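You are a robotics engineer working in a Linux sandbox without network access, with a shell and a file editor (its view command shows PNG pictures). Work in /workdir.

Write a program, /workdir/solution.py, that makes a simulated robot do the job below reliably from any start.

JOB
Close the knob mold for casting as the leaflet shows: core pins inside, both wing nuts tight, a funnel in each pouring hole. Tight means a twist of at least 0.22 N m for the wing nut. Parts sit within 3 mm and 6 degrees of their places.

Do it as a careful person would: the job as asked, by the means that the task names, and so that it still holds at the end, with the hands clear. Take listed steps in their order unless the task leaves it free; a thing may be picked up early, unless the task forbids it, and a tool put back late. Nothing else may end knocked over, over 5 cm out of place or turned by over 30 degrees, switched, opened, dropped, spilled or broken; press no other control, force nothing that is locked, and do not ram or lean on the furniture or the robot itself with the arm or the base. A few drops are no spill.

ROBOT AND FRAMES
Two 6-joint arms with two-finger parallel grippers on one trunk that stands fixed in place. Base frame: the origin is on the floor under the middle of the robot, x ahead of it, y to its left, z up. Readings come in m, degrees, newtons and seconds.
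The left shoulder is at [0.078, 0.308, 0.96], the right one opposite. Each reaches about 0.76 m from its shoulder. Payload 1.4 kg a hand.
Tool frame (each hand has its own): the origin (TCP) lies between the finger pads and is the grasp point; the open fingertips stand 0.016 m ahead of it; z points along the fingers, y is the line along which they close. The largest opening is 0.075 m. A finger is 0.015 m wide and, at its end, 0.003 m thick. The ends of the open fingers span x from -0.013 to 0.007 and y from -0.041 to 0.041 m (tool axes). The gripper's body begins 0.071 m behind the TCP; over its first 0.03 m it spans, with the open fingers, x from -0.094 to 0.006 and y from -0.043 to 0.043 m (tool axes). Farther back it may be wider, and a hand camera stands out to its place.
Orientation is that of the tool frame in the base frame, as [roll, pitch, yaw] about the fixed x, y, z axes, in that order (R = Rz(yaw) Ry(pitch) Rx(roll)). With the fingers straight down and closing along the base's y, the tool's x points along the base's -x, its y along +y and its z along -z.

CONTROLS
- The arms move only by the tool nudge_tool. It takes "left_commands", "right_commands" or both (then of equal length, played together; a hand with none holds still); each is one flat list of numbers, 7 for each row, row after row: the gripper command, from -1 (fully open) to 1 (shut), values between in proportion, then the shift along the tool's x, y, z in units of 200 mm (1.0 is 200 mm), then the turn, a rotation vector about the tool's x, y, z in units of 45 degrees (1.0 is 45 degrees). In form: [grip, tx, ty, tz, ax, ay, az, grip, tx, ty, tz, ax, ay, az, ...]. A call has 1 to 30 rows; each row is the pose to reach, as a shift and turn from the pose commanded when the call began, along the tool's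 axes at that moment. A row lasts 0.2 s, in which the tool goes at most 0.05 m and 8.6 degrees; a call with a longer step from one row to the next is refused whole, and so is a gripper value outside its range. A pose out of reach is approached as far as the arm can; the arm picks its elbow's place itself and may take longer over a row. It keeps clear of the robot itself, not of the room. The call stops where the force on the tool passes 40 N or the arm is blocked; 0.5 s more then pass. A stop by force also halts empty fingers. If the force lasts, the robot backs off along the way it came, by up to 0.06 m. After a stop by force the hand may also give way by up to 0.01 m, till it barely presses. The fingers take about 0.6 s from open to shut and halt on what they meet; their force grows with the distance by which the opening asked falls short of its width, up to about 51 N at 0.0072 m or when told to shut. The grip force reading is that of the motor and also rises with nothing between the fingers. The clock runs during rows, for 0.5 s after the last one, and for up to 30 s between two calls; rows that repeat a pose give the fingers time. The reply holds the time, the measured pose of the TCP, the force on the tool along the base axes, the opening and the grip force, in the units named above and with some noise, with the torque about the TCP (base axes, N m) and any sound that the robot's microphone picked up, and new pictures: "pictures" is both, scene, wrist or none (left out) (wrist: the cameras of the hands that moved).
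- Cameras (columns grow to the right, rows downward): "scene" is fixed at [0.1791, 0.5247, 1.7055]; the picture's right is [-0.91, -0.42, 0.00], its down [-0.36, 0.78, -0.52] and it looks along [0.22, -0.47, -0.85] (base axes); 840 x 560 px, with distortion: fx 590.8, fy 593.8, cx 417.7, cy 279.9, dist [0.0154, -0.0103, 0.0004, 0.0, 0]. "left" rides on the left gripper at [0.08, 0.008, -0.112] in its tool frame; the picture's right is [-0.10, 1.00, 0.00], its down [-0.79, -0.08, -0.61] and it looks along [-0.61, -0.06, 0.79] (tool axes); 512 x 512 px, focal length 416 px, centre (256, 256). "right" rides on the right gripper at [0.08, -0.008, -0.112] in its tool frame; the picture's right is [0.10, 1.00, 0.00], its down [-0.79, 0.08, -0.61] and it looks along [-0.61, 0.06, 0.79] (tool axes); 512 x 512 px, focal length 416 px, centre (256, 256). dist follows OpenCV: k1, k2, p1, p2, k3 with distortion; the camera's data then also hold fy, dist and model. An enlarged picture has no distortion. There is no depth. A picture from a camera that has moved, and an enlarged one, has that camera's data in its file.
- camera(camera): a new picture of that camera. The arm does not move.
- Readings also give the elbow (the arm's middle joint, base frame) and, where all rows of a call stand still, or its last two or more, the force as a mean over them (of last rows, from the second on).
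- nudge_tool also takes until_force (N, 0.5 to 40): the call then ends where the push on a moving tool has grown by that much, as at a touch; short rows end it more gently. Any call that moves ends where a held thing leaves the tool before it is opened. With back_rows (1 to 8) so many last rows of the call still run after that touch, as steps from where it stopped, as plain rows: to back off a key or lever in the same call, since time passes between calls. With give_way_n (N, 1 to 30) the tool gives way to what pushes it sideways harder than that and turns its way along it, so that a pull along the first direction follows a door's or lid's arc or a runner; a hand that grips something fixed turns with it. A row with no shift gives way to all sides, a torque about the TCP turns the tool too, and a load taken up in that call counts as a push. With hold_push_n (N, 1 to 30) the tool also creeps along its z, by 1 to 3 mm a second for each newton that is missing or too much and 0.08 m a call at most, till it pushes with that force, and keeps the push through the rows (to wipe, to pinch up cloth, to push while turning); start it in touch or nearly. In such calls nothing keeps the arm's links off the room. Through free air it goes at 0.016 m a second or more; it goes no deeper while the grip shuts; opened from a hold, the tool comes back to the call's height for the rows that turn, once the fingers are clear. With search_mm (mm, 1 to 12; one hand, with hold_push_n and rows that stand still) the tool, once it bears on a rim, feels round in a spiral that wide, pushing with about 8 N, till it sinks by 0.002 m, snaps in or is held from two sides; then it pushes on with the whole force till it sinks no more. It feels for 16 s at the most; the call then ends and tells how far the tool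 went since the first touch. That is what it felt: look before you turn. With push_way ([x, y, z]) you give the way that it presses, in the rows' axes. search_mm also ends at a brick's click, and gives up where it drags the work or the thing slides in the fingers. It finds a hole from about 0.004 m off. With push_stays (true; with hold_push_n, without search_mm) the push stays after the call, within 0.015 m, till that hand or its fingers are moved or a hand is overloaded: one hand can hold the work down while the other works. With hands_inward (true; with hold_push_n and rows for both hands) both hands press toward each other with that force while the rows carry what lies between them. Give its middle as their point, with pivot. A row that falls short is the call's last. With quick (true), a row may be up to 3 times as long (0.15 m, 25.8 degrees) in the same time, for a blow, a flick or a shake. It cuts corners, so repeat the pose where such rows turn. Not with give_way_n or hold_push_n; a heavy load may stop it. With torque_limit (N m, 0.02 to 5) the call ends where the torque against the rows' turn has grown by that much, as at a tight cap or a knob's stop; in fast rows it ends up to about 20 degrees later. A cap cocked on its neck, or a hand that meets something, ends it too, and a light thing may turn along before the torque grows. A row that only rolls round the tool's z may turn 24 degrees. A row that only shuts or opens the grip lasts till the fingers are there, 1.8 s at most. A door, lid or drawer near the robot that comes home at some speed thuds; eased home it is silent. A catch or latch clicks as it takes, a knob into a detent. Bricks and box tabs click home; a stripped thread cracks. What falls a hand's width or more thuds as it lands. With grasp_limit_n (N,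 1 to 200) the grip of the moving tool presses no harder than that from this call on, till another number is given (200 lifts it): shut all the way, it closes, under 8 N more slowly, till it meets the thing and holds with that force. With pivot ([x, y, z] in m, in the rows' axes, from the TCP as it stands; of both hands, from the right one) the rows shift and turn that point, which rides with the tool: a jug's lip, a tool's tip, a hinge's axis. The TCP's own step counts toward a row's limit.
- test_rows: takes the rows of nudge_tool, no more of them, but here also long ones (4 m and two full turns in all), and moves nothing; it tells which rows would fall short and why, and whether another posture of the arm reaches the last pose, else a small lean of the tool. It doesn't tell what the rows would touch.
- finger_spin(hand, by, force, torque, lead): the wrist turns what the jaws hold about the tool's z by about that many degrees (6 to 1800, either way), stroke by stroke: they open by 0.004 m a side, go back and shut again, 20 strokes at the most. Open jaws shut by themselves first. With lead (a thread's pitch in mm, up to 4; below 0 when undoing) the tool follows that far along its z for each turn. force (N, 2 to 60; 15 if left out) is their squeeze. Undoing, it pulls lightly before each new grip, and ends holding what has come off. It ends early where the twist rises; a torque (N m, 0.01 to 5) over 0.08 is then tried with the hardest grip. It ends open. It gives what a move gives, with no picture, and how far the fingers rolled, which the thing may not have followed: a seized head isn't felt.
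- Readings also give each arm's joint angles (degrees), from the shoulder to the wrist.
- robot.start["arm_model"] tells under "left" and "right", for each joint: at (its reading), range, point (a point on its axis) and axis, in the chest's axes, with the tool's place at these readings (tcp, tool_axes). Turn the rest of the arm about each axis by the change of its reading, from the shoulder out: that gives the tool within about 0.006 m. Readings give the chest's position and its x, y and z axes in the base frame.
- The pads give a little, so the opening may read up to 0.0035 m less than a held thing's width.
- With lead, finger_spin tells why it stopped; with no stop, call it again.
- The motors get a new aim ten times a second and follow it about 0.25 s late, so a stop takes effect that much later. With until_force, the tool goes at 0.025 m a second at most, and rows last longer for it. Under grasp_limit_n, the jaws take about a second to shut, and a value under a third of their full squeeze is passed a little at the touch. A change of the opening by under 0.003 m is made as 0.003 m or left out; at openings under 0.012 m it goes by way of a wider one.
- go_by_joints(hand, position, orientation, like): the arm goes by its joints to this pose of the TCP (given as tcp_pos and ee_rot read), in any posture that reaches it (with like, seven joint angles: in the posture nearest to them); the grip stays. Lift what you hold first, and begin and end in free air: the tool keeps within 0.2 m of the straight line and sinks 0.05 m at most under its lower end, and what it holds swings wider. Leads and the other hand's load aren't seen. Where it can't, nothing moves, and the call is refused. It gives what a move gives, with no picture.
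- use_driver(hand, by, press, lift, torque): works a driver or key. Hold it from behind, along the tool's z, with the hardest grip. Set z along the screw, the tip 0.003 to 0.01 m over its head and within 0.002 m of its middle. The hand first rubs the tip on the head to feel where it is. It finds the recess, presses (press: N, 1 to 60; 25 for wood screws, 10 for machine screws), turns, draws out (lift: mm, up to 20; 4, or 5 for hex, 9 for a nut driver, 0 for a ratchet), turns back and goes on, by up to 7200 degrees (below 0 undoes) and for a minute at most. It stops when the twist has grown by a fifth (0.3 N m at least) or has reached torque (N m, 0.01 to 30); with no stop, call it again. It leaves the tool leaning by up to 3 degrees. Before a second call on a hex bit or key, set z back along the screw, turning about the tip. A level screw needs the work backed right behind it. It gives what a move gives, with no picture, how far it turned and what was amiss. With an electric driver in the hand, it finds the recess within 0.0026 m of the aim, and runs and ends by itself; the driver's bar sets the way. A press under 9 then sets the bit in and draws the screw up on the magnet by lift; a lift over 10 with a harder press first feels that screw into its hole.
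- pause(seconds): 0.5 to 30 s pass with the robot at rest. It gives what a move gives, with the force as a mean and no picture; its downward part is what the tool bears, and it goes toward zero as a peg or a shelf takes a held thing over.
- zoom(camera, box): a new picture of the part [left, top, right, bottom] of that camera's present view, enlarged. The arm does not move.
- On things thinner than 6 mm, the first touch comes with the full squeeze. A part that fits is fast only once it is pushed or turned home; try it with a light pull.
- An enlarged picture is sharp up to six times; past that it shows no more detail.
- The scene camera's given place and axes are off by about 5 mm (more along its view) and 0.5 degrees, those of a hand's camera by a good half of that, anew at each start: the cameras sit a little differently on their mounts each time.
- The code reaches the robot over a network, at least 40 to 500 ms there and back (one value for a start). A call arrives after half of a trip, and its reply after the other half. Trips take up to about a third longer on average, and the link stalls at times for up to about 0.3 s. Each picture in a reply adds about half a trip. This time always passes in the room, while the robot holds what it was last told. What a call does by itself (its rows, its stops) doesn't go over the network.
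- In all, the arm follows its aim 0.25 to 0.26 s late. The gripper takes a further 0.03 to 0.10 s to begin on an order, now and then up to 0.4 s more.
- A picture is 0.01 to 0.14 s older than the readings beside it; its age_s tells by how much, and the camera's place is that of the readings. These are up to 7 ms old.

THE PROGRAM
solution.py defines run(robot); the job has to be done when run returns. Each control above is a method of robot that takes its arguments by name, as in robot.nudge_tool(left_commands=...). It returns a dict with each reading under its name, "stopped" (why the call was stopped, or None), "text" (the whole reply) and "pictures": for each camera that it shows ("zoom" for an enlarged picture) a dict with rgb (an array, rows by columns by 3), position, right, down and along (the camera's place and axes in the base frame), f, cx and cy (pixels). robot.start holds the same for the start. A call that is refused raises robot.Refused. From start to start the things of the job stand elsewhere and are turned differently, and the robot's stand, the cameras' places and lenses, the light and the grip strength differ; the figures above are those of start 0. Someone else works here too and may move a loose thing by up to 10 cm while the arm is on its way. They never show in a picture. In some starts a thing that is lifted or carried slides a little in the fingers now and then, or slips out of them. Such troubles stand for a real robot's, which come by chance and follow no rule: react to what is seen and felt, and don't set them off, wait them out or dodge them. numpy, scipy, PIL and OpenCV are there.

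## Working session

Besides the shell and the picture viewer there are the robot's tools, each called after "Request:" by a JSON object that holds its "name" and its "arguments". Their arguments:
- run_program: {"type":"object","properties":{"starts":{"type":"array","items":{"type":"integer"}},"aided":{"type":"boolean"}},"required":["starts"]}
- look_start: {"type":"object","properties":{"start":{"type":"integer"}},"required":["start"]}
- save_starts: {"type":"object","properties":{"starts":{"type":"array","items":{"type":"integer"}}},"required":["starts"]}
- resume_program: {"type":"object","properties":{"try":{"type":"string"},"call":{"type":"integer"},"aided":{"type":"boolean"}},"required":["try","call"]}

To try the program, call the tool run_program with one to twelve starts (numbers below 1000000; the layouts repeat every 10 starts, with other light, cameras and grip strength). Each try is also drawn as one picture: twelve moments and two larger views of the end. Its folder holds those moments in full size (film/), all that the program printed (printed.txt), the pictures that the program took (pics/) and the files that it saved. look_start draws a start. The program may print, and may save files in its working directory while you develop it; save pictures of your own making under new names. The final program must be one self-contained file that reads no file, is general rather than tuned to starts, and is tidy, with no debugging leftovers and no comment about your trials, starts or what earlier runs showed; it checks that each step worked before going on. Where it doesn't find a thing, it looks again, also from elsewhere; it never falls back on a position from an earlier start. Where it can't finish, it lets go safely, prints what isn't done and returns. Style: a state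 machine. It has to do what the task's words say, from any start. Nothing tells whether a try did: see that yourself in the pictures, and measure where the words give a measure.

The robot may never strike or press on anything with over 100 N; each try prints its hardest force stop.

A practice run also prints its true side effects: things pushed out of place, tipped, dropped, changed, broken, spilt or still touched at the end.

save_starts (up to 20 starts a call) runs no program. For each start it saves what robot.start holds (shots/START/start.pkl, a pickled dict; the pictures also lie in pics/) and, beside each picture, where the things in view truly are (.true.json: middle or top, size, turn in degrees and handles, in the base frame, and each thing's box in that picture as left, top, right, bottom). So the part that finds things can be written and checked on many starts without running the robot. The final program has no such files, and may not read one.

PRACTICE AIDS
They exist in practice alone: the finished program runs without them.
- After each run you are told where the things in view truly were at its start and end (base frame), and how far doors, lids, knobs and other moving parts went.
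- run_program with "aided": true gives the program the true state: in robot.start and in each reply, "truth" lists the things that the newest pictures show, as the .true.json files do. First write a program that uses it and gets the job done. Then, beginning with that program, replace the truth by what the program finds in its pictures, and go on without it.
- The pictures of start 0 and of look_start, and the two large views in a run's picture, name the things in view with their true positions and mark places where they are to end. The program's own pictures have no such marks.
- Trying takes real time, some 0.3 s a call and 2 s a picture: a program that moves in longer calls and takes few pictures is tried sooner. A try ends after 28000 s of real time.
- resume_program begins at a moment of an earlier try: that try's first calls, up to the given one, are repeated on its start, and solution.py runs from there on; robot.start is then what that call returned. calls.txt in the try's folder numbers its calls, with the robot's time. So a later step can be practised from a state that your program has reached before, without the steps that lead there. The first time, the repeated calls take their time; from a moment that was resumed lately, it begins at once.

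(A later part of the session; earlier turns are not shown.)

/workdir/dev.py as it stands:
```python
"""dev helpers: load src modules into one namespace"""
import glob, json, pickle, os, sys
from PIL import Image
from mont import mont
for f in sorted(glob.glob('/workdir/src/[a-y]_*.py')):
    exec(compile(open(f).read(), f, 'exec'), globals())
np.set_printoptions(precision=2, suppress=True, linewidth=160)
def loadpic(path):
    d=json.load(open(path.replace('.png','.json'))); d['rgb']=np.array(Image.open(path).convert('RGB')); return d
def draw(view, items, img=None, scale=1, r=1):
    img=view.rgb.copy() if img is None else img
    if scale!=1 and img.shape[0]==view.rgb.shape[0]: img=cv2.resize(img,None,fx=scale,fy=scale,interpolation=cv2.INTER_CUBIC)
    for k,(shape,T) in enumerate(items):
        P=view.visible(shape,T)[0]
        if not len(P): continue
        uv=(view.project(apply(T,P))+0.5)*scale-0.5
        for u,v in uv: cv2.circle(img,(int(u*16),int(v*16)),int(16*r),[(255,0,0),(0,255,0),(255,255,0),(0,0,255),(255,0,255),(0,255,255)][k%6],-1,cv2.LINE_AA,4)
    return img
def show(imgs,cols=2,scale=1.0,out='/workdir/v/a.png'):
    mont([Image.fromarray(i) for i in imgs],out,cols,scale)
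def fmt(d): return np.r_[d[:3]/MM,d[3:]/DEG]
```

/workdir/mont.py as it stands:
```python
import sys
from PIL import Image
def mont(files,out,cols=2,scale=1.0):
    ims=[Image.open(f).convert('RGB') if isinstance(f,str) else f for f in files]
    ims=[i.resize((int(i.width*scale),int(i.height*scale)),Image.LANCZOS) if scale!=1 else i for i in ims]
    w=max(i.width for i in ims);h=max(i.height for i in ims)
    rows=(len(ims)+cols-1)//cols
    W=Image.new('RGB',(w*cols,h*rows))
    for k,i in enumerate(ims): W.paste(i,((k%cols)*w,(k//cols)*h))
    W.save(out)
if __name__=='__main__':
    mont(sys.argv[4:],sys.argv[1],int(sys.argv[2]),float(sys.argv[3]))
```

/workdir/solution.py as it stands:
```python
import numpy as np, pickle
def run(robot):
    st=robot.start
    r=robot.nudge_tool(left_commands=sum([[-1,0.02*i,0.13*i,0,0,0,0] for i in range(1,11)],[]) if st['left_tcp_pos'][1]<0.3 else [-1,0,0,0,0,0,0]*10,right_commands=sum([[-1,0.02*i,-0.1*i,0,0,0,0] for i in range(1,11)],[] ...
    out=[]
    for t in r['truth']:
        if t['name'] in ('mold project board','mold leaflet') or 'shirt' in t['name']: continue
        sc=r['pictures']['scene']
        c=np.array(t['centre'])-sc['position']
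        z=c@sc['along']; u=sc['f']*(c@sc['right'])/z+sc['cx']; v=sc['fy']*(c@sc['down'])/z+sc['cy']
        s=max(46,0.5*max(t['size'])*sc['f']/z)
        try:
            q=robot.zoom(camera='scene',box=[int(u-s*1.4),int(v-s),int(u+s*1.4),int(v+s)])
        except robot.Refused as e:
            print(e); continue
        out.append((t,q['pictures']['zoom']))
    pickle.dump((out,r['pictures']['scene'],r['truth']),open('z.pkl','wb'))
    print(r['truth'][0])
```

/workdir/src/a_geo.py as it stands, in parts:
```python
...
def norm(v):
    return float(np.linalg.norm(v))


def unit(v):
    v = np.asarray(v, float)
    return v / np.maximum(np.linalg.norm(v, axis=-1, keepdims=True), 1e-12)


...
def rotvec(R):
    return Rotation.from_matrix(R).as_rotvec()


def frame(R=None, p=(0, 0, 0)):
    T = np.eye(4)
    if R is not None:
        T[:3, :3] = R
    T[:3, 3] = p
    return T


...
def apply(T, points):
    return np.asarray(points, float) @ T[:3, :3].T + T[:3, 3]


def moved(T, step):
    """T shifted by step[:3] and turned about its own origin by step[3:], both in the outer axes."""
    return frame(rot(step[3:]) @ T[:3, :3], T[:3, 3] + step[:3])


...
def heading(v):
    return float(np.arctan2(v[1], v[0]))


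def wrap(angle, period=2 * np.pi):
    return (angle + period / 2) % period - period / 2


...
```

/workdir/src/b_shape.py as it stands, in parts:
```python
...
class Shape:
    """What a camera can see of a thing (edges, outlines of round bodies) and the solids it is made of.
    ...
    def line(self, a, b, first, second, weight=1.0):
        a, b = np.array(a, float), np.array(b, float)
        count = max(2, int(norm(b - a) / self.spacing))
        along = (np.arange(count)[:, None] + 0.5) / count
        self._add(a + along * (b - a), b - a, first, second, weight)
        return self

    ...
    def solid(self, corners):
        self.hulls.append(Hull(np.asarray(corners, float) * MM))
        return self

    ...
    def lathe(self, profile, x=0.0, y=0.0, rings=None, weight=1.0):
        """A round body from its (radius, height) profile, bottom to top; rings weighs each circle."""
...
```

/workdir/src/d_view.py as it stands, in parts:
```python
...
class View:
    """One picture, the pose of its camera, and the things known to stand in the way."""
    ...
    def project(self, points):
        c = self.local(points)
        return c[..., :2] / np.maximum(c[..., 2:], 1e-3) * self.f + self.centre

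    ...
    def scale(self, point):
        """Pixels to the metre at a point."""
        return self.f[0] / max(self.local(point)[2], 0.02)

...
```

```bash
cd /workdir; cat > src/f_kin.py <<'EOF'


# ---------------------------------------------------------------- arm kinematics

class Chain:
    """The six joints of one arm, in radians and in the base frame."""

    USED = [0, 1, 3, 4, 5, 6]

    def __init__(self, start, hand):
        model = start['arm_model'][hand]
        chest = frame(np.array(start['chest axes'], float).T, start['chest position'])
        self.at = np.array(model['at'])[self.USED] * DEG
        self.range = np.array(model['range'])[self.USED] * DEG
        self.points = apply(chest, np.array(model['point'])[self.USED])
        self.axes = unit(np.array(model['axis'])[self.USED] @ chest[:3, :3].T)
        U, _, V = np.linalg.svd(np.array(model['tool_axes'], float).T)
        self.tool = chest @ frame(U @ V, model['tcp'])
        foot, shoulder, elbow, wrist = self.points[:4]
        self.foot = np.array([foot[0], foot[1], shoulder[2]])
        self.lead = norm((shoulder - foot)[:2])
        self.upper, self.fore = norm(elbow - shoulder), norm(wrist - elbow)
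        cross = self.points[4] + self.axes[4] * np.dot(self.points[5] - self.points[4], self.axes[4])
        self.neck = norm(cross - wrist)
        self.cross = apply(inv(self.tool), cross)
        self.signs = np.array([np.sign(self.axes[0][2]), 1, 1, 1, 0, -np.sign(self.axes[5] @ self.tool[:3, 2])])
        self.signs[4] = np.sign(self.axes[4] @ np.cross(self.tool[:3, 2], self.axes[3]))
        self.zero = np.zeros(6)
        self.zero = wrap(self.at - self.solve(self.tool)[0])

    def links(self, q):
        """The tool's pose, and a point on and the direction of each joint's axis."""
        T = np.eye(4)
        points, axes = np.zeros((6, 3)), np.zeros((6, 3))
        for i in range(6):
            points[i], axes[i] = apply(T, self.points[i]), T[:3, :3] @ self.axes[i]
            R = rot(self.axes[i] * (q[i] - self.at[i]))
            T = T @ frame(R, self.points[i] - R @ self.points[i])
        return T @ self.tool, points, axes

    def pose(self, q):
        return self.links(q)[0]

    def jacobian(self, q):
        T, points, axes = self.links(q)
        return np.vstack([np.cross(axes, T[:3, 3] - points).T, axes.T])

    def solve(self, T):
        """Joint angles for tool poses (elbow up), and how much room (radians) the tightest joint has left."""
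        x, z = T[..., :3, 0], T[..., :3, 2]
        cross = T[..., :3, :3] @ self.cross + T[..., :3, 3] - self.foot
        bearing = np.arctan2(cross[..., 1], cross[..., 0])
        out = np.stack([np.cos(bearing), np.sin(bearing), 0 * bearing], -1)
        side = np.cross(EZ, out)
        lean = np.arcsin(np.clip((z * side).sum(-1), -1, 1))
        dip = np.arctan2((z * out).sum(-1), z[..., 2]) % (2 * np.pi)
        r = (cross * out).sum(-1) - self.neck * np.sin(dip) - self.lead
        h = cross[..., 2] - self.neck * np.cos(dip)
        fold = (r * r + h * h - self.upper ** 2 - self.fore ** 2) / (2 * self.upper * self.fore)
        bend = np.arccos(np.clip(fold, -1, 1))
        lift = np.arctan2(r, h) - np.arctan2(self.fore * np.sin(bend), self.upper + self.fore * np.cos(bend))
        back = unit(np.cross(side, z))
        roll = np.arctan2((np.cross(x, back) * z).sum(-1), (x * back).sum(-1))
        q = np.stack([bearing, lift, bend, dip - lift - bend, lean, roll], -1) * self.signs + self.zero
        room = np.minimum(q - self.range[:, 0], self.range[:, 1] - q).min(-1)
        stretch = np.where(fold < 1, bend, 1 - fold)
        return q, np.minimum(room, 0.5 * (stretch - 14 * DEG))
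EOF
cat > t.py <<'EOF'
from dev import *
L=pickle.load(open('runs/003_start6/log.pkl','rb'))
st=pickle.load(open('shots/6/start.pkl','rb'))
rng=np.random.default_rng(0)
for h in ('right','left'):
    ch=Chain(st,h); print(ch.zero/DEG,ch.signs,ch.cross*1000,ch.neck,ch.lead)
    for i in range(3):
        q=ch.at+rng.normal(size=6)*0.4; print((ch.solve(ch.pose(q))[0]-q)/DEG)
D=[];TT=[]
for e in L[1:-9]:
    r=e['r'];T=frame(Rotation.from_euler('xyz',r['left_ee_rot'],degrees=True).as_matrix(),r['left_tcp_pos'])
    q=ch.solve(T)[0]; qc=ch.solve(frame(e['cmd'][1],e['cmd'][0]))[0]
    tau=ch.jacobian(q).T@np.r_[r['left_ft_force'],r['left_wrist_torque']]
    D.append((qc-q)/DEG);TT.append(tau)
D=np.array(D);TT=np.array(TT)
for i in list(range(0,26,1))+list(range(26,74,3)): print(L[i+1]['tag'],D[i],TT[i])
for j in range(6):
    k=np.polyfit(D[:,j]*DEG,TT[:,j],1); print(j,k,np.std(TT[:,j]-np.polyval(k,D[:,j]*DEG)))
EOF
python3 t.py
```

```text
[ -0.02  -0.01  13.78 -13.78  90.     0.  ] [ 1.  1.  1.  1. -1. -1.] [ -44.06    0.04 -166.28] 0.07403473520038965 0.020014246528190806
[-0.  0.  0. -0.  0.  0.]
[ 0.    0.   -0.01  0.01 -0.    0.  ]
[-0.    0.   -0.01  0.01 -0.    0.  ]
[  0.02  -0.    13.77 -13.77  90.    -0.  ] [-1.  1.  1.  1.  1.  1.] [ -44.05    0.02 -166.32] 0.07400309439291711 0.020024236918174947
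[-0.   -0.    0.01 -0.01 -0.   -0.  ]
[-0.    0.   -0.01  0.01  0.   -0.  ]
[ 0. -0.  0. -0. -0.  0.]
A [ 0.03  0.68 -0.86 -0.02 -0.36  0.13] [-0.23  0.78  1.45  0.88  0.18 -0.08]
hold [ 0.04  0.65 -0.82 -0.04 -0.36  0.14] [ 0.17  0.54  1.12  0.75 -0.03 -0.02]
ax0 1 [ 0.04  0.73 -1.02  0.2  -0.29  0.14] [ 0.    0.77  1.34  0.78  0.06 -0.07]
ax0 1 [ 0.02  0.78 -0.89  0.23 -0.34  0.12] [ 0.15  0.16  0.95  0.82 -0.02 -0.05]
ax0 1 [-0.06  0.82 -0.81  0.32 -0.3   0.04] [-0.09  0.22  1.44  1.24  0.12 -0.08]
ax0 1 [-0.07  0.78 -0.88  0.52 -0.33  0.03] [-0.08  0.47  0.96  0.63  0.11 -0.07]
ax0 1 [-0.07  0.83 -0.77  0.47 -0.36 -0.07] [-0.02  0.43  1.02  0.68  0.01 -0.04]
ax0 1 [-0.07  0.73 -0.53  0.35 -0.26 -0.07] [ 0.09  0.29  1.01  0.77 -0.04 -0.02]
ax0 1 [-0.11  1.01 -0.96  0.6  -0.29 -0.11] [ 0.07  0.39  1.19  0.89  0.03 -0.08]
ax0 1 [-0.21  0.9  -0.91  0.56 -0.26 -0.11] [ 0.11  0.53  1.58  1.2   0.03 -0.07]
ax0 -1 [-0.12  0.77 -0.68  0.55 -0.29 -0.11] [ 0.09  0.07  0.5   0.43 -0.   -0.04]
ax0 -1 [-0.01  0.6  -0.41  0.46 -0.29 -0.01] [-0.22 -0.01  0.08  0.07  0.14 -0.03]
ax0 -1 [ 0.05  0.38 -0.08  0.34 -0.29 -0.05] [ 0.04 -0.54 -0.53 -0.11 -0.06  0.03]
ax0 -1 [ 0.02  0.01  0.24  0.08 -0.3   0.02] [ 0.13 -0.11 -0.51 -0.43 -0.07  0.05]
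ax0 -1 [ 0.   -0.09  0.3   0.02 -0.27  0.  ] [ 0.07  0.22 -0.27 -0.45 -0.03  0.04]
ax0 -1 [-0.   -0.32  0.26 -0.02 -0.29  0.1 ] [ 0.16 -0.64 -1.2  -0.7  -0.1   0.04]
ax0 -1 [ 0.08 -0.51  0.35 -0.14 -0.33  0.08] [-0.2  -0.37 -0.83 -0.55  0.11  0.01]
ax0 -1 [ 0.11 -0.7   0.33 -0.25 -0.34  0.11] [ 0.   -0.17 -0.81 -0.67  0.    0.04]
ax0 -1 [ 0.12 -0.82  0.32 -0.31 -0.29  0.22] [-0.07 -0.15 -0.99 -0.84  0.04  0.03]
ax0 -1 [ 0.13 -0.58  0.06 -0.19 -0.32  0.23] [ 0.02 -0.17 -0.95 -0.81 -0.    0.05]
ax0 -1 [ 0.13 -0.65  0.06 -0.13 -0.32  0.23] [-0.13 -0.28 -1.07 -0.84  0.09 -0.03]
ax0 -1 [ 0.18 -0.89  0.38 -0.21 -0.32  0.28] [-0.23 -0.61 -1.12 -0.64  0.14 -0.03]
ax0 1 [ 0.14 -0.67  0.05 -0.1  -0.32  0.24] [-0.08 -0.1  -0.94 -0.84  0.05  0.01]
ax0 1 [ 0.1  -0.53 -0.18 -0.1  -0.29  0.2 ] [-0.15 -0.02 -0.13 -0.12  0.09 -0.03]
ax0 1 [ 0.07 -0.24 -0.59  0.12 -0.32  0.17] [ 0.03  0.26  0.17 -0.01 -0.01 -0.03]
ax0 1 [ 0.04 -0.05 -0.77  0.1  -0.32  0.14] [-0.03  0.51  0.73  0.32  0.09 -0.06]
ax1 1 [-0.03 -0.08 -0.58  0.05 -0.34 -0.03] [-0.05 -0.08  0.16  0.21  0.04 -0.02]
ax1 1 [-0.22 -0.29 -0.32  0.02 -0.25 -0.42] [ 0.07  0.5   0.63  0.27  0.03 -0.01]
ax1 1 [-0.44 -0.37 -0.15  0.03 -0.28 -0.54] [-0.15  0.26 -0.17 -0.35  0.09  0.05]
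ax1 -1 [-0.09 -0.37 -0.17 -0.04 -0.25 -0.18] [ 0.02  0.34  0.05 -0.2  -0.    0.03]
ax1 -1 [ 0.11 -0.15 -0.43  0.08 -0.28  0.21] [ 0.39  0.06  0.09  0.04 -0.14  0.01]
ax1 -1 [ 0.41  0.02 -0.67  0.16 -0.28  0.51] [-0.04  0.56  0.53  0.08  0.07 -0.08]
ax1 -1 [ 0.32  0.24 -0.86  0.22 -0.3   0.42] [-0.29  0.19 -0.18 -0.29  0.16 -0.02]
ax1 1 [-0.01  0.12 -0.53  0.14 -0.23  0.09] [-0.3  -0.03 -0.03 -0.    0.17 -0.08]
ax2 1 [-0.04  0.1  -0.74  0.46 -0.26 -0.14] [-0.25  0.49  0.52  0.14  0.13 -0.02]
ax2 1 [-0.   -0.09 -0.79  0.61 -0.23 -0.1 ] [ 0.09  0.24  0.33  0.16 -0.02  0.  ]
ax2 1 [-0.04 -0.18 -0.54  0.44 -0.23 -0.14] [-0.03  0.42  0.72  0.39  0.05 -0.04]
ax2 -1 [-0.04  0.   -0.47  0.19 -0.23 -0.14] [ 0.25  0.31 -0.02 -0.24 -0.07  0.06]
ax2 -1 [-0.1  -0.04  0.17 -0.22 -0.29 -0.2 ] [ 0.21 -0.41 -0.75 -0.39 -0.1   0.04]
ax2 -1 [-0.05  0.12  0.04 -0.25 -0.29 -0.15] [ 0.01 -0.31 -0.65 -0.4   0.    0.06]
ax2 -1 [-0.11  0.16  0.15 -0.26 -0.22 -0.21] [-0.06 -0.33 -0.65 -0.39  0.05  0.02]
ax2 1 [-0.02  0.13 -0.28  0.18 -0.22 -0.12] [ 0.16 -0.11 -0.09  0.02 -0.05 -0.  ]
0 [-14.55  -0.  ] 0.15664059466268188
1 [17.14  0.09] 0.33825725670107565
2 [-86.56  -0.52] 0.3740587532390921
3 [69.49 -0.17] 0.37375277420738434
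4 [-15.83  -0.06] 0.08336286109013678
5 [-6.38 -0.  ] 0.04318842029151813
```

```bash
cd /workdir; cat > src/c_parts.py <<'EOF'


# ---------------------------------------------------------------- the parts (millimetres; origin under the middle)

TABLE_Z, MAT_Z = 0.740, 0.751
BASE_TOP, POCKET_FLOOR, STUD_TOP, STUD_X = 17.0, 13.0, 88.5, 82.0
PINK_TOP, TEAL_TOP, PLATE_TOP, CAVITY_X = 24.0, 27.7, 10.0, 24.0


def base_shape():
    shape = Shape(3).box(210, 90, 0, BASE_TOP)
    rim = [(-55.6, -28.8), (55.6, -28.8), (55.6, 28.8), (-55.6, 28.8)]
    for a, b in zip(rim, rim[1:] + rim[:1]):
        shape.line((*a, BASE_TOP), (*b, BASE_TOP), EZ, EZ)
    for x in (-STUD_X, STUD_X):
        shape.lathe([(3.85, BASE_TOP + 6.5), (3.85, STUD_TOP - 1), (3, STUD_TOP)], x, rings=(0, 0, 1))
        shape.solid([(x + 7.5 * np.cos(a), 7.5 * np.sin(a), z) for a in np.arange(8) * np.pi / 4
                     for z in (BASE_TOP, BASE_TOP + 6.5)])
    return shape
EOF
cat > probe.py <<'EOF'

import pickle
def tool_R(yaw,pitch,roll=0): return rot(EZ*yaw)@rot(-EY*pitch)@rot(EX*roll)@np.diag([-1.,1,-1])
class A:
    def __init__(s,robot,h):
        s.robot,s.h=robot,h; s.ch=Chain(robot.start,h); s.r=robot.start; s.cmd=s.meas()
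    def meas(s): return frame(Rotation.from_euler('xyz',s.r[s.h+'_ee_rot'],degrees=True).as_matrix(),s.r[s.h+'_tcp_pos'])
    def path(s,T,a=None):
        a=s.cmd if a is None else a
        d=gap(T,a); n=int(max(1,np.ceil(norm(d[:3])/0.03),np.ceil(norm(d[3:])/DEG/7)))
        return [moved(a,d*i/n) for i in range(1,n+1)]
    def play(s,Ts,grip=-1,**k):
        while Ts:
            part,Ts=Ts[:30],Ts[30:]
            rows=[]
            for T in part:
                X=inv(s.cmd)@T; rows+=[grip]+list(X[:3,3]/0.2)+list(rotvec(X[:3,:3])/DEG/45)
            s.r=s.robot.nudge_tool(**{s.h+'_commands':[float(x) for x in rows]},**{'pictures':'none',**k}); s.cmd=part[-1]
            if s.r['stopped']: print('STOP',s.r['stopped'])
        return s.r
    def go(s,T,**k): return s.play(s.path(T),**k)
EOF
cat > main.py <<'EOF'
def run(robot):
    rng=np.random.default_rng(1)
    B=[t for t in robot.start['truth'] if t['name']=='clamp base'][0]
    c=np.array([*B['centre'][:2],0.775])
    arms={h:A(robot,h) for h in ('left','right')}
    park={h:frame(tool_R(0,0),(0.27,s*0.40,1.0)) for h,s in (('left',1),('right',-1))}
    for h in arms: arms[h].go(park[h])
    log=[]
    for h,a in arms.items():
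        n=0
        while n<22:
            b=heading(c-a.ch.foot)
            R=tool_R(b+rng.uniform(-110,110)*DEG,rng.uniform(-20,40)*DEG,rng.uniform(-15,15)*DEG)
            ang=rng.uniform(5,22)*DEG; d=rng.uniform(0.24,0.36)
            p=c-R@(np.array([0.08,0,-0.112])+d*np.array([-np.sin(ang),0,np.cos(ang)]))
            T=frame(R,p); cam=apply(T,(0.08,0,-0.112))
            if p[2]<0.885 or cam[2]<0.90: continue
            P=np.array(a.path(T))
            if a.ch.solve(P)[1].min()<5*DEG or min(apply(x,(0.08,0,-0.112))[2] for x in P)<0.89: continue
            r=a.go(T,pictures='wrist'); n+=1
            e=gap(a.meas(),T)
            log.append(dict(h=h,cmd=T,r={k:v for k,v in r.items() if k!='pictures'},pic=r['pictures'][h]))
            if n%4==0:
                out=[fmt(e)]
                if n%8==0:
                    for it in range(6):
                        a.go(moved(a.cmd,gap(T,a.meas()))); out.append(fmt(gap(a.meas(),T)))
                    print(h,'integrate');a.go(T)
                else:
                    for it in range(2):
                        q=a.ch.solve(T)[0]
                        Ts=[a.ch.pose(q+amp*(-1)**i*DEG*np.array([.7,.7,-1,1,1,1])) for i,amp in enumerate(np.linspace(1.3,0,10))]
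                        a.play(Ts); out.append(fmt(gap(a.meas(),T)))
                    print(h,'dither')
                print(np.round(out,1))
        a.go(park[h])
    pickle.dump((log,robot.start),open('log.pkl','wb'))
def fmt(d): return np.r_[d[:3]/MM,d[3:]/DEG]
EOF
cat src/[a-y]_*.py probe.py main.py > solution.py
```

```text
(no output)
```

Request:
{"name": "run_program", "arguments": {"starts": [3,4,16], "aided": true}}

```text
start 3: the program ran to its end; ended at 188 s after 88 calls; force stops 0; side effects: none; picture: runs/006_start3/film.png
truly, at the start (base frame, m): pink mold half middle [0.308, 0.387, 0.765], turned -128.0 degrees; teal mold half middle [0.496, 0.318, 0.765], turned 50.0 degrees; clamp plate middle [0.535, -0.105, 0.766], turned -90.0 degrees; core pin middle [0.315, 0.077, 0.766], turned -64.0 degrees; small funnel middle [0.472, -0.176, 0.773], turned 168.0 degrees; core pin middle [0.309, 0.018, 0.766], turned 14.0 degrees; small funnel middle [0.332, -0.265, 0.752], turned -27.0 degrees; wing nut middle [0.323, 0.154, 0.759], turned -154.0 degrees; wing nut middle [0.61, 0.069, 0.751], turned -59.0 degrees; clamp base middle [0.425, 0.085, 0.795], turned -90.0 degrees; mold project board middle [0.435, 0.085, 0.755], turned -90.0 degrees
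truly, at the end (base frame, m): pink mold half middle [0.308, 0.387, 0.765], turned -128.0 degrees; teal mold half middle [0.496, 0.318, 0.765], turned 50.0 degrees; clamp plate middle [0.535, -0.105, 0.766], turned -90.0 degrees; core pin middle [0.315, 0.077, 0.766], turned -64.0 degrees; small funnel middle [0.472, -0.176, 0.773], turned 168.0 degrees; core pin middle [0.309, 0.018, 0.766], turned 14.0 degrees; small funnel middle [0.332, -0.265, 0.752], turned -27.0 degrees; wing nut middle [0.323, 0.154, 0.759], turned -154.0 degrees; wing nut middle [0.61, 0.069, 0.751], turned -59.0 degrees; green t-shirt middle [0.615, -0.424, 0.775], its own corners (two of the hem, then the upper outer ends) [[0.572, -0.424, 0.745], [0.615, -0.44, 0.745], [0.664, -0.504, 0.745], [0.604, -0.318, 0.747]], the middle of its top edge [0.665, -0.399, 0.745], 20% lying open; clamp base middle [0.425, 0.085, 0.795], turned -90.0 degrees; shirt basket middle [0.62, -0.42, 0.765], turned -90.0 degrees; mold project board middle [0.435, 0.085, 0.755], turned -90.0 degrees
left dither
[[-1.5  1.4  2.3  0.3 -0.3 -0.6]
 [-0.5  0.6 -1.3  0.2  0.1 -0.1]
 [-0.6  0.5 -0.3  0.1  0.1 -0. ]]
left integrate
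[[-1.   0.  -9.9  0.2  0.9 -0.2]
 [ 1.  -1.3  1.1  0.1  0.2 -0.1]
 [ 1.9 -0.8  5.3 -0.2 -0.7  0.1]
 [-0.8  0.6  1.8  0.1 -0.3  0.1]
 [-0.2  1.4  1.5  0.1 -0.3  0.2]
 [-0.5  0.7  1.5 -0.1 -0.2  0. ]
 [-0.4  0.7  1.5 -0.  -0.3  0. ]]
left dither
[[-0.3 -1.1  3.2  0.1 -0.6 -0.5]
 [-1.2  0.5  0.3  0.2 -0.1 -0.1]
 [-0.8  0.6 -0.4  0.1  0.   0. ]]
left integrate
[[-3.   0.2 -0.7  0.4 -0.2  0.2]
 [ 1.5  0.6  0.2  0.5  0.  -0.2]
 [ 1.6 -0.1  1.1 -0.1  0.  -0.1]
 [ 1.4 -0.1  0.9  0.   0.1 -0.1]
 [-0.6 -0.1 -0.3 -0.1  0.4 -0.2]
 [-1.3 -0.8 -3.3 -0.3  0.2  0.1]
 [-2.8 -0.5 -3.2 -0.2  0.5 -0.1]]
left dither
[[ 2.4  2.6 -1.7  0.5  0.7  0.8]
 [ 0.1  0.3 -2.2  0.2  0.2  0.2]
 [-0.6  0.2 -1.6  0.2  0.3 -0.2]]
right dither
[[-2.3 -0.4 -6.2 -0.6  0.5 -0.1]
 [-0.5 -0.9 -4.1 -0.3  0.3  0. ]
 [-0.9 -0.7 -3.4 -0.4  0.4 -0.1]]
right integrate
[[ 0.9 -0.2  4.8  0.6 -0.  -0.4]
 [ 0.9 -0.   2.1  0.2 -0.4 -0. ]
 [-0.4 -0.6 -0.4 -0.3  0.1  0.1]
 [ 0.7 -0.  -5.4 -0.3  0.1 -0.1]
 [-2.1 -1.3 -3.7 -0.5  0.6  0. ]
 [-0.5 -0.2 -0.2 -0.3  0.1  0.1]
 [ 1.8  1.1  1.   0.1 -0.4 -0. ]]
right dither
[[ 0.2  0.7  3.   0.5 -0.6 -0.3]
 [ 1.1 -0.7 -0.3  0.  -0.2 -0.1]
 [ 0.2  0.6  0.2  0.1 -0.1  0.1]]
right integrate
[[ 1.2  1.6 -3.8 -0.2  0.1 -0.3]
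 [-1.3 -1.3 -1.7 -0.3  0.4 -0. ]
 [-1.8 -1.2 -1.2 -0.2  0.5  0. ]
 [-0.4 -0.5 -0.2  0.   0.1  0. ]
 [-0.9  0.6 -0.2 -0.   0.1  0.3]
 [ 0.2 -0.2  0.   0.1  0.   0.1]
 [ 0.2 -0.2  0.   0.1  0.   0.1]]
right dither
[[-2.4  1.7 -5.5 -0.5  0.8  0.8]
 [ 0.4 -0.8 -4.6 -0.4  0.4 -0.1]
 [-0.2 -1.  -5.7 -0.5  0.4 -0. ]]

start 4: the program ran to its end; ended at 214 s after 88 calls; force stops 0; side effects: none; picture: runs/006_start4/film.png
truly, at the start (base frame, m): pink mold half middle [0.508, 0.24, 0.765], turned 98.0 degrees; teal mold half middle [0.631, 0.214, 0.765], turned -88.0 degrees; clamp plate middle [0.585, -0.155, 0.766], turned -90.0 degrees; core pin middle [0.557, 0.33, 0.766], turned 19.0 degrees; small funnel middle [0.38, -0.288, 0.773], turned -21.0 degrees; core pin middle [0.419, 0.311, 0.766], turned -153.0 degrees; small funnel middle [0.394, -0.028, 0.773], turned -61.0 degrees; wing nut middle [0.344, 0.047, 0.759], turned 87.0 degrees; wing nut middle [0.57, 0.003, 0.759], turned -41.0 degrees; clamp base middle [0.475, 0.035, 0.795], turned -90.0 degrees; mold project board middle [0.485, 0.035, 0.755], turned -90.0 degrees
truly, at the end (base frame, m): pink mold half middle [0.508, 0.24, 0.765], turned 98.0 degrees; teal mold half middle [0.631, 0.214, 0.765], turned -88.0 degrees; clamp plate middle [0.585, -0.155, 0.766], turned -90.0 degrees; core pin middle [0.557, 0.33, 0.766], turned 19.0 degrees; small funnel middle [0.38, -0.288, 0.773], turned -21.0 degrees; core pin middle [0.419, 0.311, 0.766], turned -153.0 degrees; small funnel middle [0.394, -0.028, 0.773], turned -61.0 degrees; wing nut middle [0.344, 0.047, 0.759], turned 87.0 degrees; wing nut middle [0.57, 0.003, 0.759], turned -41.0 degrees
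left dither
[[ 2.  -3.4  7.8 -0.4 -1.   0.2]
 [-0.1 -0.1  0.7  0.   0.1 -0.1]
 [-0.2  0.4 -1.  -0.1  0.2 -0.1]]
left integrate
[[ 3.2  0.1 -4.   0.2  0.4 -0.3]
 [ 0.7 -0.7 -0.4 -0.3  0.2  0.2]
 [-1.1  0.1 -1.1  0.3 -0.1  0.2]
 [-0.9  0.4 -0.7  0.2 -0.1  0.1]
 [-1.1  1.3 -0.7  0.2  0.1 -0.1]
 [-1.2  0.5 -0.4  0.1  0.1 -0.1]
 [-1.1  0.2 -0.2  0.1  0.1 -0.1]]
left dither
[[-0.1  2.1  2.7 -0.1 -0.5 -0.1]
 [-0.2  0.6  1.3 -0.1 -0.3 -0.1]
 [-0.1  0.9  1.1 -0.   0.1  0.1]]
left integrate
[[ 3.6 -3.  -1.5  0.3 -0.3  0.2]
 [-0.5  0.5 -1.8 -0.1  0.1  0. ]
 [-1.   0.4 -1.4 -0.1  0.1 -0.1]
 [-2.6  1.5 -0.8  0.2  0.6  0.1]
 [-0.7  0.9  2.  -0.   0.1  0.1]
 [-1.   0.2  2.  -0.   0.1 -0.1]
 [ 0.1 -0.2  2.3 -0.1 -0.2 -0.1]]
left dither
[[ 1.4  2.9 -5.7  0.8  0.7  0.8]
 [ 0.6  0.5 -3.   0.3  0.2 -0.1]
 [-0.5  0.1 -3.5  0.2  0.4  0.1]]
right dither
[[-0.5 -0.9  1.9 -0.7 -0.6 -0.2]
 [-0.5  0.4  0.7 -0.1 -0.1  0.2]
 [ 0.1  0.2 -0.6 -0.1 -0.1  0. ]]
right integrate
[[-0.9 -0.6  3.5  1.1 -0.5  0.5]
 [-0.4 -1.2 -3.1 -0.6  0.5  0. ]
 [ 0.1  0.1 -1.  -0.4  0.4 -0.2]
 [ 0.2  0.1 -0.8 -0.3  0.3 -0.1]
 [ 1.4  1.3 -0.6  0.  -0.1 -0.1]
 [ 0.3  0.4 -2.2 -0.2  0.1 -0.1]
 [ 0.2  0.5 -1.9 -0.1  0.2 -0. ]]
right dither
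[[-2.1  0.6  4.4  0.3 -0.1  0.8]
 [-2.2 -0.7 -2.6 -0.2  0.4  0.1]
 [-0.7 -0.1  0.2 -0.1  0.2  0.1]]
right integrate
[[ 0.6 -1.   3.5  0.5 -0.3  0.4]
 [ 0.4  0.1 -1.   0.1  0.2 -0.3]
 [ 0.5  0.1 -0.6  0.1  0.1 -0.2]
 [-0.1  0.6 -1.  -0.3 -0.1 -0. ]
 [-0.7 -0.4 -1.2 -0.3  0.2 -0.1]
 [-0.6 -0.5 -1.1 -0.4  0.1  0.1]
 [ 0.6  0.2 -0.4 -0.2 -0.1 -0. ]]
right dither
[[ 3.3  3.5 -0.8  0.1 -0.4 -0.2]
 [-1.1 -0.  -3.2 -0.4  0.4 -0. ]
 [-1.   0.2 -2.  -0.3  0.4  0.2]]

start 16: the program ran to its end; ended at 180 s after 88 calls; force stops 0; side effects: none; picture: runs/006_start16/film.png
truly, at the start (base frame, m): pink mold half middle [0.458, 0.388, 0.765], turned 126.0 degrees; teal mold half middle [0.573, 0.245, 0.765], turned 73.0 degrees; clamp plate middle [0.535, -0.005, 0.766], turned -90.0 degrees; core pin middle [0.53, 0.483, 0.766], turned 121.0 degrees; small funnel middle [0.444, -0.063, 0.773], turned 97.0 degrees; core pin middle [0.454, 0.501, 0.766], turned 146.0 degrees; small funnel middle [0.41, -0.135, 0.773], turned -102.0 degrees; wing nut middle [0.329, 0.154, 0.759], turned -79.0 degrees; wing nut middle [0.267, 0.209, 0.75], turned 25.0 degrees; clamp base middle [0.425, 0.185, 0.795], turned -90.0 degrees; mold project board middle [0.435, 0.185, 0.755], turned -90.0 degrees
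truly, at the end (base frame, m): pink mold half middle [0.458, 0.388, 0.765], turned 126.0 degrees; teal mold half middle [0.573, 0.245, 0.765], turned 73.0 degrees; clamp plate middle [0.535, -0.005, 0.766], turned -90.0 degrees; core pin middle [0.53, 0.483, 0.766], turned 121.0 degrees; small funnel middle [0.444, -0.063, 0.773], turned 97.0 degrees; core pin middle [0.454, 0.501, 0.766], turned 146.0 degrees; small funnel middle [0.41, -0.135, 0.773], turned -102.0 degrees; wing nut middle [0.329, 0.154, 0.759], turned -79.0 degrees; wing nut middle [0.267, 0.209, 0.75], turned 25.0 degrees; clamp base middle [0.425, 0.185, 0.795], turned -90.0 degrees; mold project board middle [0.435, 0.185, 0.755], turned -90.0 degrees; green t-shirt middle [0.615, -0.324, 0.775], its own corners (two of the hem, then the upper outer ends) [[0.572, -0.324, 0.745], [0.615, -0.34, 0.745], [0.664, -0.404, 0.745], [0.604, -0.218, 0.747]], the middle of its top edge [0.666, -0.299, 0.745], 20% lying open; shirt basket middle [0.62, -0.32, 0.765], turned -90.0 degrees
left dither
[[-4.  -0.2  1.1  0.6  0.5 -0.8]
 [ 0.4  0.3  1.   0.1 -0.2  0.1]
 [ 0.2  0.6  1.1  0.1 -0.1  0.1]]
left integrate
[[-1.6 -0.1 -0.2  0.  -0.3  0.4]
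 [-0.1 -0.7 -0.4 -0.2 -0.  -0.2]
 [ 0.7 -0.4  0.2  0.2  0.3 -0.4]
 [ 0.8  0.3  0.1  0.2  0.3 -0.3]
 [ 1.4 -0.1 -0.9 -0.1  0.  -0.1]
 [ 0.2 -0.5 -0.8 -0.1  0.  -0.2]
 [-0.2  0.1 -0.9  0.   0.1  0.6]]
left dither
[[-1.4 -0.5 -5.8  0.5  0.8  0.3]
 [-0.8 -0.7 -1.8  0.   0.5 -0.2]
 [ 0.  -1.1 -0.4  0.   0.2 -0.1]]
left integrate
[[-0.2 -1.  -2.8  0.4  0.6 -0.7]
 [ 0.2 -0.5  0.2  0.  -0.   0.1]
 [ 0.2 -0.3  0.3  0.  -0.   0.1]
 [-0.5  0.2  0.   0.  -0.   0.2]
 [-0.4  0.2  0.1 -0.  -0.1  0.2]
 [-0.6  0.3  0.1 -0.1  0.   0.1]
 [-0.5  0.3  0.2 -0.1  0.   0.1]]
left dither
[[ 0.2  0.8 -1.  -0.4  0.9 -0.4]
 [-0.3 -0.  -1.7  0.   0.4  0.1]
 [-0.8  0.3 -1.5  0.2  0.4 -0. ]]
right dither
[[ 1.3 -1.2  4.2  0.7  0.1  0.4]
 [-0.3 -1.3  2.1 -0.  -0.   0.1]
 [-0.3  0.1 -0.2  0.1 -0.   0.1]]
right integrate
[[-1.7  0.7 -4.3 -0.6  0.5 -0.3]
 [ 0.  -0.1 -0.9 -0.3  0.2 -0. ]
 [-0.1 -0.   0.6  0.2  0.   0.2]
 [ 0.1 -0.1 -0.1  0.2 -0.1  0.2]
 [-0.5 -0.5 -0.2  0.1 -0.   0.2]
 [-0.1 -0.2  0.9  0.  -0.1  0.1]
 [ 0.  -0.3  1.1  0.  -0.1  0.1]]
right dither
[[ 0.5 -2.5  0.7  0.2  0.4  0.2]
 [ 0.1 -0.9  1.4  0.1 -0.1 -0.1]
 [-0.6 -1.   0.2 -0.2  0.1  0.1]]
right integrate
[[-1.6 -1.8  3.7  0.3 -0.4 -0.3]
 [ 0.8  1.  -0.8 -0.3  0.1 -0.2]
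 [ 1.2  0.7 -0.5 -0.2 -0.  -0.1]
 [-0.6  0.1 -4.  -0.2  0.4  0.1]
 [-1.1 -0.6 -4.4 -0.4  0.5  0.1]
 [ 0.7  0.5 -2.3  0.1 -0.1  0.2]
 [-0.9 -0.8 -3.  -0.3  0.3  0.2]]
right dither
[[ -1.1   0.8 -12.8  -1.    0.5  -0.2]
 [ -0.   -1.4  -5.2  -0.6   0.4  -0.1]
 [  0.9  -0.3  -3.7  -0.4   0.1   0. ]]
```

```bash
cd /workdir; cat > main.py <<'EOF'
def run(robot):
    arms={h:A(robot,h) for h in ('left','right')}
    arms['right'].go(frame(tool_R(0,0),(0.27,-0.40,1.0)))
    a=arms['left']; out=[]
    a.go(frame(tool_R(-30*DEG,0),(0.36,0.36,0.86)))
    for g in (-1,-0.3,0.4,1):
        a.play([a.cmd]*4,grip=g,pictures='wrist'); r=a.r
        z=robot.zoom(camera='left',box=[100,120,420,440])
        out.append((g,{k:v for k,v in r.items() if k!='pictures'},r['pictures']['left'],z['pictures']['zoom']))
    side=[]
    for yaw in (-10,-100,50):
        a.go(frame(tool_R(yaw*DEG,0),(0.36,0.36,0.87)),pictures='scene'); v=View(a.r['pictures']['scene'])
        u,w=v.project(apply(a.meas(),(-0.02,0,-0.08))); s=v.scale(a.meas()[:3,3])*0.125
        z=robot.zoom(camera='scene',box=[int(u-s*1.4),int(max(0,w-s)),int(u+s*1.4),int(w+s)])
        side.append((a.meas(),z['pictures']['zoom']))
    pickle.dump((out,side),open('log.pkl','wb'))
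EOF
cat src/[a-y]_*.py probe.py main.py > solution.py
```

```text
(no output)
```

Request:
{"name": "run_program", "arguments": {"starts": [5]}}

```text
start 5: the program ran to its end; ended at 24 s after 16 calls; force stops 0; side effects: none; picture: runs/007_start5/film.png
truly, at the start (base frame, m): pink mold half middle [0.388, 0.114, 0.765], turned -1.0 degrees; teal mold half middle [0.455, 0.315, 0.765], turned -128.0 degrees; clamp plate middle [0.635, -0.155, 0.766], turned -90.0 degrees; core pin middle [0.396, -0.068, 0.766], turned 49.0 degrees; small funnel middle [0.394, -0.245, 0.773], turned -17.0 degrees; core pin middle [0.406, -0.031, 0.766], turned -24.0 degrees; small funnel middle [0.439, 0.032, 0.773], turned -125.0 degrees; wing nut middle [0.648, -0.023, 0.759], turned 28.0 degrees; wing nut middle [0.365, 0.028, 0.751], turned -24.0 degrees; clamp base middle [0.525, 0.035, 0.795], turned -90.0 degrees; mold project board middle [0.535, 0.035, 0.755], turned -90.0 degrees
truly, at the end (base frame, m): pink mold half middle [0.388, 0.114, 0.765], turned -1.0 degrees; teal mold half middle [0.455, 0.315, 0.765], turned -128.0 degrees; clamp plate middle [0.635, -0.155, 0.766], turned -90.0 degrees; core pin middle [0.396, -0.068, 0.766], turned 49.0 degrees; small funnel middle [0.394, -0.245, 0.773], turned -17.0 degrees; core pin middle [0.406, -0.031, 0.766], turned -24.0 degrees; small funnel middle [0.439, 0.032, 0.773], turned -125.0 degrees; wing nut middle [0.648, -0.023, 0.759], turned 28.0 degrees; wing nut middle [0.365, 0.028, 0.751], turned -24.0 degrees; clamp base middle [0.525, 0.035, 0.795], turned -90.0 degrees; mold project board middle [0.535, 0.035, 0.755], turned -90.0 degrees; shirt basket middle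 [0.72, 0.54, 0.765], turned -90.0 degrees
```

```bash
cd /workdir; cat > t.py <<'EOF'
from dev import *
out,side=pickle.load(open('runs/007_start5/log.pkl','rb'))
g=lambda a:(255*(a/255.)**0.55).astype(np.uint8)
print([(o[0],o[1]['left_opening'],o[3]['rgb'].shape,o[3]['f'],o[3]['cx'],o[3]['cy']) for o in out])
show([g(o[3]['rgb']) for o in out]+[g(out[0][2]['rgb']),g(out[3][2]['rgb'])],3)
ims=[]
for T,p in side:
    v=View(p); im=g(v.rgb).copy()
    for x in np.arange(-100,101,20):
        for z in np.arange(-200,21,20):
            u,w=v.project(apply(T,np.array([x,0,z])*MM)) if len(ims)!=1 else v.project(apply(T,np.array([0,x,z])*MM))
            cv2.circle(im,(int(u),int(w)),2,(255,0,0) if x and z else (0,255,0),-1)
    ims.append(im)
show(ims[:2],2,out='v/b.png')
EOF
python3 t.py
```

```text
[(-1, 0.0749, (512, 512, 3), 665.2, 249.6, 217.6), (-0.3, 0.0489, (512, 512, 3), 665.2, 249.6, 217.6), (0.4, 0.0229, (512, 512, 3), 665.2, 249.6, 217.6), (1, 0.0, (512, 512, 3), 665.2, 249.6, 217.6)]
```

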